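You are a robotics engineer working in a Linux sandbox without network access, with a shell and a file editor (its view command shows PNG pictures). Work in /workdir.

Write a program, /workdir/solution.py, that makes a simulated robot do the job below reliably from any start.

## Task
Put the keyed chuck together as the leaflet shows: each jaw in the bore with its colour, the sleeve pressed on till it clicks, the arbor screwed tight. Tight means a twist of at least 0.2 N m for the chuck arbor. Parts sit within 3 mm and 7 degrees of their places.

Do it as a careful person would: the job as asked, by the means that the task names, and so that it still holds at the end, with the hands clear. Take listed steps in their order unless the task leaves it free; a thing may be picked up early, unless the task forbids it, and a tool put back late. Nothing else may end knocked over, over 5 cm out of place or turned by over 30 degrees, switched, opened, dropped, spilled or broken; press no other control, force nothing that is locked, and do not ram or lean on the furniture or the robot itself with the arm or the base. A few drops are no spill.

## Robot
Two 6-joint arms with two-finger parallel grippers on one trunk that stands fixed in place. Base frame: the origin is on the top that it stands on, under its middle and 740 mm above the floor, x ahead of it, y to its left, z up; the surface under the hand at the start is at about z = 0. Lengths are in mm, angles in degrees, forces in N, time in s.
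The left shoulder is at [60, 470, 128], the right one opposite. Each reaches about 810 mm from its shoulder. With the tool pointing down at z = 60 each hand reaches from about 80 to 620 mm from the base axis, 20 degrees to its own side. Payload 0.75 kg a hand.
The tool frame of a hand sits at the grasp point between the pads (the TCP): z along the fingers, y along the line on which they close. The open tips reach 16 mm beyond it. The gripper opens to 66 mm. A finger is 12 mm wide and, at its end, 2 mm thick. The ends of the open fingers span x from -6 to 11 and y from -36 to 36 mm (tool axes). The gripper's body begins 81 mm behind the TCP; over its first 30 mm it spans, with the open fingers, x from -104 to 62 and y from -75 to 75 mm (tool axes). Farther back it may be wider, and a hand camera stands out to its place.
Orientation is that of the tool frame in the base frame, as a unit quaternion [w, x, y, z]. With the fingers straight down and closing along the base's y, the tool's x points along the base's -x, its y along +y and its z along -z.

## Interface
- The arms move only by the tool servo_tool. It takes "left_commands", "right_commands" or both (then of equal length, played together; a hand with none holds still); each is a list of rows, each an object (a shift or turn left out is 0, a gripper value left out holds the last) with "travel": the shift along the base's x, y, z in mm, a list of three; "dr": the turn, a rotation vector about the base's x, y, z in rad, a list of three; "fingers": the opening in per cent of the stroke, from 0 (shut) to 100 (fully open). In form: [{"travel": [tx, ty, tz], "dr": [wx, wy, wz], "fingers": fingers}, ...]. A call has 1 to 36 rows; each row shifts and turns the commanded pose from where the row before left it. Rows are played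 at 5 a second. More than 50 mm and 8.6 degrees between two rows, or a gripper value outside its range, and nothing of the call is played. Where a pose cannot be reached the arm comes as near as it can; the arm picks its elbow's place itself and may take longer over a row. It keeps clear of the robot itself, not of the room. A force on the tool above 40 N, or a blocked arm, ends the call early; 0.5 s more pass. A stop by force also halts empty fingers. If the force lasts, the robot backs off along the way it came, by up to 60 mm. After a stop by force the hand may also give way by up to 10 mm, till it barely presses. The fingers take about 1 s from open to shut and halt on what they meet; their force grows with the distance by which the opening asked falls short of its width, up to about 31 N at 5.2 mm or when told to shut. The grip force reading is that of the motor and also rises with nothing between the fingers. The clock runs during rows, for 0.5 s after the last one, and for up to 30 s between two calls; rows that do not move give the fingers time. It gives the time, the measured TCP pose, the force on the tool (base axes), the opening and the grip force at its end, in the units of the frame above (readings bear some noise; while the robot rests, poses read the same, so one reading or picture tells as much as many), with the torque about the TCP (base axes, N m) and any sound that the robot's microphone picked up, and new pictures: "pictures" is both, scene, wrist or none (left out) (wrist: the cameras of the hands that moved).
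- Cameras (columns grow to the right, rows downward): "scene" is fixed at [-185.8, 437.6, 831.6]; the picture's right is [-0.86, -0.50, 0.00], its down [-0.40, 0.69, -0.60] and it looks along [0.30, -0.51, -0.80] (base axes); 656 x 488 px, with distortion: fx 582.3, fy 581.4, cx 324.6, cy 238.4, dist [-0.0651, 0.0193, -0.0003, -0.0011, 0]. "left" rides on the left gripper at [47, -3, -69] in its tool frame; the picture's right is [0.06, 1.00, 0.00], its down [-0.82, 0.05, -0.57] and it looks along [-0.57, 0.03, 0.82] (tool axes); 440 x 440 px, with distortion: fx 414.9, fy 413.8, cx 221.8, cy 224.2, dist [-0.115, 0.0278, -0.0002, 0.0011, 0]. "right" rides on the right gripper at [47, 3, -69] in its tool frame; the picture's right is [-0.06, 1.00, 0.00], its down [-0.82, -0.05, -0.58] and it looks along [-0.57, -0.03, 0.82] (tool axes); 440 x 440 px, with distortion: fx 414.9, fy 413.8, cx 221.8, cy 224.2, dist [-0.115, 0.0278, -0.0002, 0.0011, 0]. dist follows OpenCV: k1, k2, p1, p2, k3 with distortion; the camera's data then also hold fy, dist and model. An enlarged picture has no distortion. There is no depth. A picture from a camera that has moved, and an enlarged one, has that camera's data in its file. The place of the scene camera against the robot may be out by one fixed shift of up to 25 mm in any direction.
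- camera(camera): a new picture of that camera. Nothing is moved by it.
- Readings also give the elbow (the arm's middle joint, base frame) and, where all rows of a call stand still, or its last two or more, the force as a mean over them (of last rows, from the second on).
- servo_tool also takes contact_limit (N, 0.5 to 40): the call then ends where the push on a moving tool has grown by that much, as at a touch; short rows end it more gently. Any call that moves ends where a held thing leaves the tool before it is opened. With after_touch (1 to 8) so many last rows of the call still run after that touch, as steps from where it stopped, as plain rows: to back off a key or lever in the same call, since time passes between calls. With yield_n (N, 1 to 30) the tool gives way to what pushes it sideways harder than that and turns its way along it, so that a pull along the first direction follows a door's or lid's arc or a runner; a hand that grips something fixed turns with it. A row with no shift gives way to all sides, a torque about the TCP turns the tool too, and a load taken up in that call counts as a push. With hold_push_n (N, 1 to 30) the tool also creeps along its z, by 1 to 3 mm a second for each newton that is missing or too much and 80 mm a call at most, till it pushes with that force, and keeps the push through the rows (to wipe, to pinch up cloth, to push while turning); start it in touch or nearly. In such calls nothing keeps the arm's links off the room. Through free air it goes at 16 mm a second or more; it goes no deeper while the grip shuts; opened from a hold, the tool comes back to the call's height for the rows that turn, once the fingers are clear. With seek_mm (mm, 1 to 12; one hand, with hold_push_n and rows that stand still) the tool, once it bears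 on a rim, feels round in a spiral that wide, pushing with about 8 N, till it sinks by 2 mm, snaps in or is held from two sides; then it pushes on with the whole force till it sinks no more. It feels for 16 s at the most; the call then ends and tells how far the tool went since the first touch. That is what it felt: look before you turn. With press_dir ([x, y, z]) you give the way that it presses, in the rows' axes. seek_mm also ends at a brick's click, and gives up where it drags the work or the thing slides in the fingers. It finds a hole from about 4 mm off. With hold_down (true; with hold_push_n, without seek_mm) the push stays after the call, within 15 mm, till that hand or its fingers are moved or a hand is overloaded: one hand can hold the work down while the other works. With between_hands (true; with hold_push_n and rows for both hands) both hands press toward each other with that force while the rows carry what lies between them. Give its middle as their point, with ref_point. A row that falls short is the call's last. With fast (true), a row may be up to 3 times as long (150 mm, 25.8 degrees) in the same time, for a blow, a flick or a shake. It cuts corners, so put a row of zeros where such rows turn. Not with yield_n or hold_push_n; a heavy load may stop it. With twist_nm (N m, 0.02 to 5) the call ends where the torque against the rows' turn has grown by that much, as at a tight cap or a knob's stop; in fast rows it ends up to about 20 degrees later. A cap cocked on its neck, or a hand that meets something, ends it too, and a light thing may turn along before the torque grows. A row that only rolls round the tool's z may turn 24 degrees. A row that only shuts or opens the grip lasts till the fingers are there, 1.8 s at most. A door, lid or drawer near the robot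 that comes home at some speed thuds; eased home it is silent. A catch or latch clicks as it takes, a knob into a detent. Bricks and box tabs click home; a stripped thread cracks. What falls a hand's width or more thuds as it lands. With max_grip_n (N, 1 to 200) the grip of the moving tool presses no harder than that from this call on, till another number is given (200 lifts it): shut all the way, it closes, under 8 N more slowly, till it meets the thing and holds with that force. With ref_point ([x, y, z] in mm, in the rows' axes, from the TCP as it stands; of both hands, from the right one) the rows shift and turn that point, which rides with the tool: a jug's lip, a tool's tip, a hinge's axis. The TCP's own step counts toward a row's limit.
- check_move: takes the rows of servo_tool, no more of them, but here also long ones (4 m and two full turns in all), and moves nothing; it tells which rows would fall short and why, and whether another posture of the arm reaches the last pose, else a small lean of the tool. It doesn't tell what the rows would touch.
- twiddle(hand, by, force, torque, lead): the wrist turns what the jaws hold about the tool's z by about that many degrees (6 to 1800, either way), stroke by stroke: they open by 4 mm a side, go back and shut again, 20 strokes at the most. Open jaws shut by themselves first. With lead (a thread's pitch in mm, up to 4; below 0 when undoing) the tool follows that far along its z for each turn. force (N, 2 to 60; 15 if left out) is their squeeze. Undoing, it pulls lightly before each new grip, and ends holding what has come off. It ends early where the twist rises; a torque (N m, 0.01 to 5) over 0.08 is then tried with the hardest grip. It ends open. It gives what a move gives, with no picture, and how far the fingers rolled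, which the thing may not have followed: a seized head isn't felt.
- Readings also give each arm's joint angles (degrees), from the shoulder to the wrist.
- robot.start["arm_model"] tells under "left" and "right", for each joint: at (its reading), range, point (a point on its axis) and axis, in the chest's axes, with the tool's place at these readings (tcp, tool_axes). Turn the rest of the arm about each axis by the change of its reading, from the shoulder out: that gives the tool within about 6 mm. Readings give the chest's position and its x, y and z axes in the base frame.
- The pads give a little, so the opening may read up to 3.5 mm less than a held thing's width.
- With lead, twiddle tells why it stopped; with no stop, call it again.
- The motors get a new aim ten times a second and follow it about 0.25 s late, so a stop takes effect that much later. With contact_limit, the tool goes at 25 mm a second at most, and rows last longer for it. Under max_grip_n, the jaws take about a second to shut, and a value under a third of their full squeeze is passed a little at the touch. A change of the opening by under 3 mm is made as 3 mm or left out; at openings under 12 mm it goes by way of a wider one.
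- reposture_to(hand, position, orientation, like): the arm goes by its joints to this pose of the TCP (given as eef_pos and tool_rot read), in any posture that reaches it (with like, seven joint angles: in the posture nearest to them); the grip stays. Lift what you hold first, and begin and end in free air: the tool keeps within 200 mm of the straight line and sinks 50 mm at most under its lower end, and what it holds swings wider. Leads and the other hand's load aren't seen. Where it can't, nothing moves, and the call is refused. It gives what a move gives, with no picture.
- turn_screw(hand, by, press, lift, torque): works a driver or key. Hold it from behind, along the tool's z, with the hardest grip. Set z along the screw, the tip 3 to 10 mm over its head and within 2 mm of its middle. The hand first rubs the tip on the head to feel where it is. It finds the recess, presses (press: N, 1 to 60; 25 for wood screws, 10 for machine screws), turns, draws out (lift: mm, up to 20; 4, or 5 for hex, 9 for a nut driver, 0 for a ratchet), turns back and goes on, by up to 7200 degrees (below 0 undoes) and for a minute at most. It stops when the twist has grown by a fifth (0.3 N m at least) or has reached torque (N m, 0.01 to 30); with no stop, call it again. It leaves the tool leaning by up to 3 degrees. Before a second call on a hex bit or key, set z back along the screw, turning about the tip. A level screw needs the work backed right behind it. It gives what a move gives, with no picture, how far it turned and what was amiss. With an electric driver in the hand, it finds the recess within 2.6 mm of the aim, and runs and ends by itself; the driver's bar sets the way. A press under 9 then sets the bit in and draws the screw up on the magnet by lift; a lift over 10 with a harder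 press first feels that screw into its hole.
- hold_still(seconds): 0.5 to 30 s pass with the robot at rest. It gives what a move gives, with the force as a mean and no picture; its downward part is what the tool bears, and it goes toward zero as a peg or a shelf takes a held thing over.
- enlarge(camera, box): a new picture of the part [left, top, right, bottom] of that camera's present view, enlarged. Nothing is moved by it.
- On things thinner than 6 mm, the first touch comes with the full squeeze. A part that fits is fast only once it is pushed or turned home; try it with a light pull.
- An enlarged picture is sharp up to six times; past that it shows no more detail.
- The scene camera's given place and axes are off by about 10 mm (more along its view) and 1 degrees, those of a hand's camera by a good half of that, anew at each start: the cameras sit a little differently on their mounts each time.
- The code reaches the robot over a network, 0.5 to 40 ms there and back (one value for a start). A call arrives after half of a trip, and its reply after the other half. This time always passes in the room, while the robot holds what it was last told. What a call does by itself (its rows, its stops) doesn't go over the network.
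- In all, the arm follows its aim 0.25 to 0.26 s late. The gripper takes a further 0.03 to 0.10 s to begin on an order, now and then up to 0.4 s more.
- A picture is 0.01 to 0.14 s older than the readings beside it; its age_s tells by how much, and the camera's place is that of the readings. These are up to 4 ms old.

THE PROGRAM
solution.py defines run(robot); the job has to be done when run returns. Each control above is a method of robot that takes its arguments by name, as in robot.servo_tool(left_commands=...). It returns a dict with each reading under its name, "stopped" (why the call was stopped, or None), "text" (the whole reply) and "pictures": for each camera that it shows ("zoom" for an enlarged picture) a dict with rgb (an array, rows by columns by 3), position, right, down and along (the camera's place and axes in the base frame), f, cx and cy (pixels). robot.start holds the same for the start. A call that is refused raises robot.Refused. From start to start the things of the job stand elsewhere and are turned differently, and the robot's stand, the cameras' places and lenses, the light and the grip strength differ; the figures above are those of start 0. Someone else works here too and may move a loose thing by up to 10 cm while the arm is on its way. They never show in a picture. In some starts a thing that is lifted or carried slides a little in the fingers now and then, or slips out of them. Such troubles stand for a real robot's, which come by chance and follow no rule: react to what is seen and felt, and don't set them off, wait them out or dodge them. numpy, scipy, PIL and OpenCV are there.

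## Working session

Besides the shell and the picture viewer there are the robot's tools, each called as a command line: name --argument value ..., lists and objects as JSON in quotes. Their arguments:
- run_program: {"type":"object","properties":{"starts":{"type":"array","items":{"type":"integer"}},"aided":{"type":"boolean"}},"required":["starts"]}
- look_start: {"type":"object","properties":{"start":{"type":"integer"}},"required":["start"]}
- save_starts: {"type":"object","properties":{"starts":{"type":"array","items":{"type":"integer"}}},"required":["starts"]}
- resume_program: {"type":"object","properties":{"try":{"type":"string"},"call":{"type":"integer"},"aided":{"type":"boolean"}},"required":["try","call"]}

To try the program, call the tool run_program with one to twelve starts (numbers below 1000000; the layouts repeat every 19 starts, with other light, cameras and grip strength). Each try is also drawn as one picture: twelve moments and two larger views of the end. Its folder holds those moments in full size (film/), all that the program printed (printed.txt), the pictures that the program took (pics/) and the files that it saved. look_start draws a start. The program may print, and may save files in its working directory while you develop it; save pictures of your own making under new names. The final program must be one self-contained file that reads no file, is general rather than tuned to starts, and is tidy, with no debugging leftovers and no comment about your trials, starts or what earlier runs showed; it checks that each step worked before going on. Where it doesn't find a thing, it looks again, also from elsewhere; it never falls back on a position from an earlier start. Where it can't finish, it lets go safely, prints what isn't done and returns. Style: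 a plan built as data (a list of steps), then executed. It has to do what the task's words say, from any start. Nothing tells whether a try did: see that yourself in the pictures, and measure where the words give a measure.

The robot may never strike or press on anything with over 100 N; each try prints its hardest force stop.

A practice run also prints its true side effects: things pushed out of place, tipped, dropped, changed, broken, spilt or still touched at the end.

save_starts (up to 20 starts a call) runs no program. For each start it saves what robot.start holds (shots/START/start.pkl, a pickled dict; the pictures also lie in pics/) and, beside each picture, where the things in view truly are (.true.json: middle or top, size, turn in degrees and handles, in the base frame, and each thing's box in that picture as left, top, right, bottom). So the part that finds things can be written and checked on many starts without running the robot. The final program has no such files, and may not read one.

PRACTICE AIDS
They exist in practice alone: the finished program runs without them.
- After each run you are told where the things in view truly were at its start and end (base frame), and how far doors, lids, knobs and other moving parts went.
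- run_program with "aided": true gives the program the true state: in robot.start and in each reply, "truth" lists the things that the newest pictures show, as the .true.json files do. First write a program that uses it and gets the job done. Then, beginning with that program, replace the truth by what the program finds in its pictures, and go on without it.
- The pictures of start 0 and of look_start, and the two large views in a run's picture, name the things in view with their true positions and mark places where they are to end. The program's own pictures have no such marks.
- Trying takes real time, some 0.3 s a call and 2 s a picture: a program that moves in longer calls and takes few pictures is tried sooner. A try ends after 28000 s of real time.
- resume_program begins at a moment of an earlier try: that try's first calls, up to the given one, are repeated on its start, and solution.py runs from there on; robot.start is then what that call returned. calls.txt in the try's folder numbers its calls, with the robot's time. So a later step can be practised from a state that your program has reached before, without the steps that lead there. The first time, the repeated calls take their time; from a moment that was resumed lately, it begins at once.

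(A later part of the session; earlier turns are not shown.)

run_program --starts '[118,122,125,126,130,131,132,133]' --aided true

```text
start 118: the program ran to its end; ended at 2893 s after 1073 calls; force stops 0; side effects: none; picture: runs/071_start118/film.png
truly, at the start (base frame, mm): chuck body on its stand middle [160.0, 9.0, 50.0], turned 68.0 degrees; red chuck jaw middle [212.0, 291.0, 36.0], turned -85.0 degrees; yellow chuck jaw middle [217.0, 236.0, 36.0], turned -85.0 degrees; blue chuck jaw middle [222.0, 182.0, 36.0], turned -85.0 degrees; split nut half middle [164.0, 212.0, 14.0], turned -177.0 degrees; split nut half middle [106.0, 147.0, 14.0], turned -112.0 degrees; back ring middle [37.0, -238.0, 20.0], turned -97.0 degrees; knurled sleeve middle [133.0, -141.0, 28.0], turned -87.0 degrees; chuck arbor middle [55.0, -311.0, 14.0], turned -103.0 degrees; chuck leaflet middle [415.0, 40.0, 133.0], turned -94.0 degrees; jaw board middle [172.0, 232.0, 16.0], turned -85.0 degrees; sleeve board middle [83.0, -195.0, 13.0], turned -97.0 degrees
truly, at the end (base frame, mm): chuck body on its stand middle [160.0, 9.0, 50.0], turned 68.0 degrees; red chuck jaw middle [149.0, 14.0, 56.0], turned -177.0 degrees; yellow chuck jaw middle [162.0, -3.0, 56.0], turned 65.0 degrees; split nut half middle [155.0, -2.0, 67.0], turned -112.0 degrees; split nut half middle [132.0, -31.0, 22.0], turned -83.0 degrees; back ring middle [37.0, -238.0, 20.0], turned -97.0 degrees; knurled sleeve middle [133.0, -141.0, 28.0], turned -87.0 degrees; chuck arbor middle [55.0, -311.0, 14.0], turned -103.0 degrees; jaw board middle [172.0, 233.0, 16.0], turned -85.0 degrees; sleeve board middle [83.0, -195.0, 13.0], turned -97.0 degrees; chuck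 leaflet middle [415.0, 40.0, 133.0], turned -94.0 degrees
first nut half: the left arm was stopped: injected drop
second nut half: the second nut half was not found on the table
second nut half: the second nut half is not on the chuck
second nut half: the second nut half was not found on the table
second nut half: the second nut half is not on the chuck
second nut half: the second nut half was not found on the table
second nut half: the second nut half is not on the chuck
second nut half: the second nut half was not found on the table
second nut half: the second nut half is not on the chuck
second nut half: the second nut half was not found on the table
second nut half: the second nut half is not on the chuck
not done: second nut half, closing of the nut, sleeve, click of the sleeve, back ring, arbor, tightening of the arbor

start 122: the program ran to its end; ended at 1034 s after 343 calls; force stops 0; side effects: none; picture: runs/071_start122/film.png
truly, at the start (base frame, mm): chuck body on its stand middle [147.0, 43.0, 50.0], turned -147.0 degrees; red chuck jaw middle [211.0, 294.0, 36.0], turned -92.0 degrees; yellow chuck jaw middle [210.0, 239.0, 36.0], turned -92.0 degrees; blue chuck jaw middle [208.0, 184.0, 36.0], turned -92.0 degrees; split nut half middle [77.0, 292.0, 14.0], turned 22.0 degrees; split nut half middle [160.0, 288.0, 14.0], turned -108.0 degrees; back ring middle [100.0, -249.0, 20.0], turned -94.0 degrees; knurled sleeve middle [178.0, -149.0, 28.0], turned 154.0 degrees; chuck arbor middle [42.0, -318.0, 13.0], turned 30.0 degrees; chuck leaflet middle [408.0, -48.0, 133.0], turned -82.0 degrees; jaw board middle [165.0, 240.0, 16.0], turned -92.0 degrees; sleeve board middle [143.0, -203.0, 13.0], turned -94.0 degrees
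truly, at the end (base frame, mm): chuck body on its stand middle [147.0, 43.0, 50.0], turned -147.0 degrees; red chuck jaw middle [153.0, 33.0, 56.0], turned -173.0 degrees; yellow chuck jaw middle [153.0, 55.0, 56.0], turned -120.0 degrees; blue chuck jaw middle [103.0, 143.0, 5.0], turned -90.0 degrees; split nut half middle [76.0, 294.0, 14.0], turned 22.0 degrees; split nut half middle [159.0, 290.0, 14.0], turned -108.0 degrees; back ring middle [100.0, -249.0, 20.0], turned -94.0 degrees; knurled sleeve middle [178.0, -149.0, 28.0], turned 154.0 degrees; chuck arbor middle [42.0, -318.0, 13.0], turned 30.0 degrees; jaw board middle [164.0, 242.0, 16.0], turned -92.0 degrees; sleeve board middle [143.0, -203.0, 13.0], turned -94.0 degrees; chuck leaflet middle [408.0, -48.0, 133.0], turned -82.0 degrees
red jaw: the left arm was stopped: injected drop
yellow jaw: the left arm was stopped: injected drop
blue jaw: the left arm was stopped: injected drop
blue jaw: no hand can take the blue jaw
blue jaw: no hand can take the blue jaw
blue jaw: no hand can take the blue jaw
blue jaw: no hand can take the blue jaw
blue jaw: the fingers did not close properly on the blue jaw
blue jaw: no hand can take the blue jaw
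blue jaw: no hand can take the blue jaw
blue jaw: no hand can take the blue jaw
blue jaw: no hand can take the blue jaw
not done: blue jaw, first nut half, second nut half, closing of the nut, sleeve, click of the sleeve, back ring, arbor, tightening of the arbor

start 125: the program ran to its end; ended at 2494 s after 1040 calls; force stops 0; side effects: none; picture: runs/071_start125/film.png
truly, at the start (base frame, mm): chuck body on its stand middle [181.0, 42.0, 50.0], turned -39.0 degrees; red chuck jaw middle [186.0, 296.0, 36.0], turned -95.0 degrees; yellow chuck jaw middle [180.0, 241.0, 36.0], turned -95.0 degrees; blue chuck jaw middle [175.0, 186.0, 36.0], turned -95.0 degrees; split nut half middle [128.0, 337.0, 13.0], turned 18.0 degrees; split nut half middle [45.0, 246.0, 13.0], turned 108.0 degrees; back ring middle [54.0, -237.0, 20.0], turned -110.0 degrees; knurled sleeve middle [51.0, -151.0, 28.0], turned -54.0 degrees; chuck arbor middle [120.0, -249.0, 22.0], turned 88.0 degrees; chuck leaflet middle [399.0, 2.0, 133.0], turned -84.0 degrees; jaw board middle [136.0, 245.0, 16.0], turned -95.0 degrees; sleeve board middle [108.0, -205.0, 13.0], turned -110.0 degrees
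truly, at the end (base frame, mm): chuck body on its stand middle [181.0, 43.0, 50.0], turned -39.0 degrees; red chuck jaw middle [189.0, 52.0, 56.0], turned 23.0 degrees; blue chuck jaw middle [185.0, 31.0, 56.0], turned -153.0 degrees; split nut half middle [190.0, 35.0, 67.0], turned -39.0 degrees; split nut half middle [171.0, 50.0, 67.0], turned 142.0 degrees; back ring middle [181.0, 43.0, 99.0], turned -74.0 degrees; knurled sleeve middle [181.0, 43.0, 76.0], turned -53.0 degrees; chuck arbor middle [181.0, 43.0, 120.0], turned -92.0 degrees; jaw board middle [136.0, 246.0, 16.0], turned -95.0 degrees; sleeve board middle [108.0, -205.0, 13.0], turned -110.0 degrees
yellow jaw: the left arm was stopped: injected drop
blue jaw: the left arm was stopped: injected drop
first nut half: the left arm was stopped: stopped in row 13 (left hand): the held thing left the tool; the commanded pose is now the measured one
second nut half: the left arm was stopped: injected drop
second nut half: the second nut half was not found on the table
second nut half: the second nut half is not on the chuck
sleeve: the right arm was stopped: injected drop
back ring: the right arm was stopped: injected drop
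the chuck is assembled

start 126: the program ran to its end; ended at 1648 s after 615 calls; force stops 4, the hardest at 53 N; side effects: none; picture: runs/071_start126/film.png
truly, at the start (base frame, mm): chuck body on its stand middle [188.0, 10.0, 50.0], turned -9.0 degrees; red chuck jaw middle [210.0, 253.0, 36.0], turned -83.0 degrees; yellow chuck jaw middle [217.0, 198.0, 36.0], turned -83.0 degrees; blue chuck jaw middle [223.0, 143.0, 36.0], turned -83.0 degrees; split nut half middle [98.0, 167.0, 14.0], turned -23.0 degrees; split nut half middle [131.0, 289.0, 11.0], turned 112.0 degrees; back ring middle [116.0, -224.0, 20.0], turned -92.0 degrees; knurled sleeve middle [175.0, -118.0, 28.0], turned 173.0 degrees; chuck arbor middle [216.0, -288.0, 14.0], turned -97.0 degrees; chuck leaflet middle [401.0, -13.0, 133.0], turned -92.0 degrees; jaw board middle [172.0, 193.0, 16.0], turned -83.0 degrees; sleeve board middle [158.0, -178.0, 13.0], turned -92.0 degrees
truly, at the end (base frame, mm): chuck body on its stand middle [188.0, 10.0, 50.0], turned -8.0 degrees; red chuck jaw middle [190.0, 22.0, 56.0], turned -118.0 degrees; yellow chuck jaw middle [176.0, 5.0, 56.0], turned -12.0 degrees; split nut half middle [218.0, 370.0, 5.0], turned 180.0 degrees; split nut half middle [174.0, 11.0, 67.0], turned 172.0 degrees; back ring middle [116.0, -224.0, 20.0], turned -92.0 degrees; knurled sleeve middle [175.0, -118.0, 28.0], turned 173.0 degrees; chuck arbor middle [216.0, -288.0, 14.0], turned -97.0 degrees; jaw board middle [172.0, 193.0, 16.0], turned -83.0 degrees; sleeve board middle [158.0, -178.0, 13.0], turned -92.0 degrees
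blue jaw: the left arm was stopped: injected drop
second nut half: the left arm was stopped: injected drop
second nut half: the left arm was stopped: stopped in row 7 (left hand): the force on the tool passed its limit at 40 N (the readings are from after the stop); the commanded pose is now the measured one
second nut half: the left arm was stopped: stopped in row 5 (left hand): the force on the tool passed its limit at 53 N (the readings are from after the stop); the commanded pose is now the measured one
second nut half: a pose is out of reach
second nut half: a pose is out of reach
second nut half: the left arm was stopped: stopped in row 5 (left hand): the force on the tool passed its limit at 40 N (the readings are from after the stop); the commanded pose is now the measured one
second nut half: the left arm was stopped: stopped in row 6 (left hand): the force on the tool passed its limit at 49 N (the readings are from after the stop); the commanded pose is now the measured one
second nut half: the fingers did not close properly on the second nut half
second nut half: the fingers did not close properly on the second nut half
second nut half: the second nut half does not come to lie so that it can be fitted
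not done: second nut half, closing of the nut, sleeve, click of the sleeve, back ring, arbor, tightening of the arbor

start 130: the program ran to its end; ended at 1720 s after 771 calls; force stops 0; side effects: none; picture: runs/071_start130/film.png
truly, at the start (base frame, mm): chuck body on its stand middle [146.0, 55.0, 50.0], turned -85.0 degrees; red chuck jaw middle [207.0, 302.0, 36.0], turned -94.0 degrees; yellow chuck jaw middle [204.0, 247.0, 36.0], turned -94.0 degrees; blue chuck jaw middle [200.0, 192.0, 36.0], turned -94.0 degrees; split nut half middle [173.0, 336.0, 14.0], turned 162.0 degrees; split nut half middle [60.0, 210.0, 14.0], turned -3.0 degrees; back ring middle [76.0, -264.0, 20.0], turned -85.0 degrees; knurled sleeve middle [105.0, -141.0, 28.0], turned -67.0 degrees; chuck arbor middle [189.0, -251.0, 22.0], turned 96.0 degrees; chuck leaflet middle [396.0, 95.0, 133.0], turned -90.0 degrees; jaw board middle [159.0, 250.0, 16.0], turned -94.0 degrees; sleeve board middle [112.0, -213.0, 13.0], turned -85.0 degrees
truly, at the end (base frame, mm): chuck body on its stand middle [146.0, 55.0, 50.0], turned -85.0 degrees; red chuck jaw middle [158.0, 57.0, 56.0], turned -92.0 degrees; yellow chuck jaw middle [139.0, 66.0, 56.0], turned -170.0 degrees; blue chuck jaw middle [141.0, 44.0, 56.0], turned -119.0 degrees; split nut half middle [147.0, 43.0, 67.0], turned -86.0 degrees; split nut half middle [144.0, 67.0, 67.0], turned 95.0 degrees; back ring middle [145.0, 55.0, 99.0], turned 112.0 degrees; knurled sleeve middle [146.0, 55.0, 76.0], turned -28.0 degrees; chuck arbor middle [146.0, 55.0, 120.0], turned 105.0 degrees; jaw board middle [159.0, 250.0, 16.0], turned -94.0 degrees; sleeve board middle [112.0, -212.0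, 13.0], turned -85.0 degrees; chuck leaflet middle [396.0, 95.0, 133.0], turned -90.0 degrees
first nut half: the left arm was stopped: injected drop
second nut half: the left arm was stopped: injected drop
back ring: the right arm was stopped: injected drop
arbor: the right arm was stopped: injected drop
the chuck is assembled

start 131: the program ran to its end; ended at 1492 s after 671 calls; force stops 0; side effects: none; picture: runs/071_start131/film.png
truly, at the start (base frame, mm): chuck body on its stand middle [139.0, -25.0, 50.0], turned -43.0 degrees; red chuck jaw middle [128.0, 236.0, 36.0], turned -96.0 degrees; yellow chuck jaw middle [123.0, 181.0, 36.0], turned -96.0 degrees; blue chuck jaw middle [117.0, 127.0, 36.0], turned -96.0 degrees; split nut half middle [-4.0, 255.0, 14.0], turned -151.0 degrees; split nut half middle [173.0, 292.0, 5.0], turned -102.0 degrees; back ring middle [75.0, -302.0, 20.0], turned -76.0 degrees; knurled sleeve middle [106.0, -207.0, 28.0], turned 134.0 degrees; chuck arbor middle [151.0, -358.0, 13.0], turned -14.0 degrees; chuck leaflet middle [356.0, -93.0, 133.0], turned -95.0 degrees; jaw board middle [78.0, 186.0, 16.0], turned -96.0 degrees; sleeve board middle [102.0, -245.0, 13.0], turned -76.0 degrees
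truly, at the end (base frame, mm): chuck body on its stand middle [139.0, -25.0, 50.0], turned -42.0 degrees; red chuck jaw middle [147.0, -15.0, 56.0], turned -144.0 degrees; yellow chuck jaw middle [126.0, -22.0, 56.0], turned -155.0 degrees; blue chuck jaw middle [143.0, -37.0, 56.0], turned -75.0 degrees; split nut half middle [129.0, -17.0, 67.0], turned 139.0 degrees; split nut half middle [147.0, -33.0, 67.0], turned -42.0 degrees; back ring middle [139.0, -25.0, 99.0], turned -62.0 degrees; knurled sleeve middle [139.0, -25.0, 76.0], turned -71.0 degrees; chuck arbor middle [139.0, -25.0, 120.0], turned -144.0 degrees; sleeve board middle [102.0, -245.0, 13.0], turned -76.0 degrees; jaw board middle [78.0, 187.0, 16.0], turned -96.0 degrees; chuck leaflet middle [356.0, -93.0, 133.0], turned -95.0 degrees
survey of the table: a pose is out of reach
survey of the table: a pose is out of reach
survey of the table: a pose is out of reach
survey of the table: a pose is out of reach
second nut half: the left arm was stopped: injected drop
sleeve: the right arm was stopped: injected drop
arbor: the right arm was stopped: injected drop
the chuck is assembled

start 132: the program ran to its end; ended at 1177 s after 470 calls; force stops 0; side effects: none; picture: runs/071_start132/film.png
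truly, at the start (base frame, mm): chuck body on its stand middle [142.0, 23.0, 50.0], turned -114.0 degrees; red chuck jaw middle [206.0, 285.0, 36.0], turned -92.0 degrees; yellow chuck jaw middle [204.0, 230.0, 36.0], turned -92.0 degrees; blue chuck jaw middle [202.0, 175.0, 36.0], turned -92.0 degrees; split nut half middle [149.0, 195.0, 14.0], turned 50.0 degrees; split nut half middle [90.0, 132.0, 12.0], turned 112.0 degrees; back ring middle [105.0, -233.0, 20.0], turned -90.0 degrees; knurled sleeve middle [158.0, -101.0, 28.0], turned 172.0 degrees; chuck arbor middle [211.0, -200.0, 39.0], turned -64.0 degrees; chuck leaflet middle [405.0, 59.0, 133.0], turned -91.0 degrees; sleeve board middle [145.0, -185.0, 13.0], turned -90.0 degrees; jaw board middle [159.0, 231.0, 16.0], turned -92.0 degrees
truly, at the end (base frame, mm): chuck body on its stand middle [142.0, 23.0, 50.0], turned -114.0 degrees; red chuck jaw middle [153.0, 18.0, 56.0], turned 87.0 degrees; yellow chuck jaw middle [140.0, 35.0, 56.0], turned -153.0 degrees; blue chuck jaw middle [48.0, -42.0, 5.0], turned 143.0 degrees; split nut half middle [149.0, 196.0, 14.0], turned 50.0 degrees; split nut half middle [90.0, 133.0, 12.0], turned 112.0 degrees; back ring middle [105.0, -233.0, 20.0], turned -90.0 degrees; knurled sleeve middle [158.0, -101.0, 28.0], turned 172.0 degrees; chuck arbor middle [211.0, -200.0, 39.0], turned -64.0 degrees; jaw board middle [159.0, 232.0, 16.0], turned -92.0 degrees; sleeve board middle [145.0, -185.0, 13.0], turned -90.0 degrees; chuck leaflet middle [405.0, 59.0, 133.0], turned -91.0 degrees
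red jaw: the left arm was stopped: injected drop
yellow jaw: the left arm was stopped: injected drop
yellow jaw: the yellow jaw was not found on the table
yellow jaw: the yellow jaw is not on the chuck
blue jaw: the left arm was stopped: injected drop
blue jaw: no hand can take the blue jaw
blue jaw: no hand can take the blue jaw
blue jaw: no hand can take the blue jaw
blue jaw: no hand can take the blue jaw
blue jaw: no hand can take the blue jaw
blue jaw: no hand can take the blue jaw
blue jaw: no hand can take the blue jaw
blue jaw: a pose is out of reach
blue jaw: no hand can take the blue jaw
not done: blue jaw, first nut half, second nut half, closing of the nut, sleeve, click of the sleeve, back ring, arbor, tightening of the arbor

start 133: the program ran to its end; ended at 2086 s after 823 calls; force stops 0; side effects: none; picture: runs/071_start133/film.png
truly, at the start (base frame, mm): chuck body on its stand middle [135.0, 22.0, 50.0], turned 128.0 degrees; red chuck jaw middle [205.0, 283.0, 36.0], turned -95.0 degrees; yellow chuck jaw middle [200.0, 228.0, 36.0], turned -95.0 degrees; blue chuck jaw middle [194.0, 173.0, 36.0], turned -95.0 degrees; split nut half middle [52.0, 167.0, 14.0], turned 13.0 degrees; split nut half middle [223.0, 325.0, 11.0], turned 131.0 degrees; back ring middle [87.0, -223.0, 20.0], turned -89.0 degrees; knurled sleeve middle [47.0, -125.0, 28.0], turned -100.0 degrees; chuck arbor middle [184.0, -288.0, 16.0], turned -89.0 degrees; chuck leaflet middle [388.0, 28.0, 133.0], turned -94.0 degrees; sleeve board middle [126.0, -175.0, 13.0], turned -89.0 degrees; jaw board middle [155.0, 232.0, 16.0], turned -95.0 degrees
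truly, at the end (base frame, mm): chuck body on its stand middle [135.0, 22.0, 50.0], turned 128.0 degrees; red chuck jaw middle [125.0, 14.0, 56.0], turned -148.0 degrees; yellow chuck jaw middle [146.0, 18.0, 56.0], turned 154.0 degrees; blue chuck jaw middle [133.0, 35.0, 56.0], turned -48.0 degrees; split nut half middle [127.0, 32.0, 67.0], turned 130.0 degrees; split nut half middle [142.0, 13.0, 67.0], turned -51.0 degrees; back ring middle [135.0, 22.0, 99.0], turned -113.0 degrees; knurled sleeve middle [135.0, 22.0, 76.0], turned -150.0 degrees; chuck arbor middle [135.0, 22.0, 120.0], turned -48.0 degrees; jaw board middle [154.0, 233.0, 16.0], turned -95.0 degrees; sleeve board middle [126.0, -175.0, 13.0], turned -89.0 degrees
blue jaw: the left arm was stopped: injected drop
blue jaw: the fingers did not close properly on the blue jaw
blue jaw: the blue jaw is no longer where it was
blue jaw: the blue jaw is no longer where it was
blue jaw: the blue jaw is no longer where it was
blue jaw: the blue jaw is no longer where it was
blue jaw: the blue jaw is no longer where it was
sleeve: the right arm was stopped: injected drop
the chuck is assembled
```

```bash
cd /workdir; ls; wc -l src/*.py
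```

```text
__pycache__
an1.py
an10.py
an11.py
an12.py
an13.py
an14.py
an15.py
an16.py
an17.py
an18.py
an19.py
an2.py
an20.py
an21.py
an22.py
an23.py
an24.py
an24b.py
an25.py
an25b.py
an26.py
an27.py
an28.py
an29.py
an3.py
an30.py
an31.py
an32.py
an33.py
an34.py
an35.py
an36.py
an37.py
an38.py
an39.py
an4.py
an40.py
an41.py
an42.py
an43.py
an44.py
an45.py
an46.py
an47.py
an48.py
an49.py
an5.py
an50.py
an51.py
an52.py
an53.py
an54.py
an55.py
an56.py
an57.py
an58.py
an59.py
an6.py
an60.py
an61.py
an62.py
an63.py
an64.py
an65.py
an66.py
an67.py
an68.py
an69.py
an7.py
an70.py
an71.py
an72.py
an73.py
an74.py
an75.py
an76.py
an77.py
an78.py
an79.py
an8.py
an80.py
an81.py
an82.py
an83.py
an84.py
an85.py
an86.py
an9.py
bench.py
bench0.py
bench2.py
build.py
dev.py
devrun.py
drops.py
e1.py
e2.py
ed.py
full.py
geo1.py
geo2.py
geo3.py
geo4.py
geo5.py
geo6.py
held.py
lib.py
mont.py
n
nutdata.py
o
off.py
pics
plan19.py
pp
rescan.py
runs
s
sends.py
shots
show.py
solution.py
src
start0
survey.py
t.py
t2.py
t3.py
tmp
tools.py
    94 src/a_base.py
   244 src/b_shapes.py
   284 src/c_vision.py
   163 src/d_model.py
   140 src/e_find.py
   223 src/f_hand.py
   507 src/g_world.py
   734 src/h_job.py
  2389 total
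```

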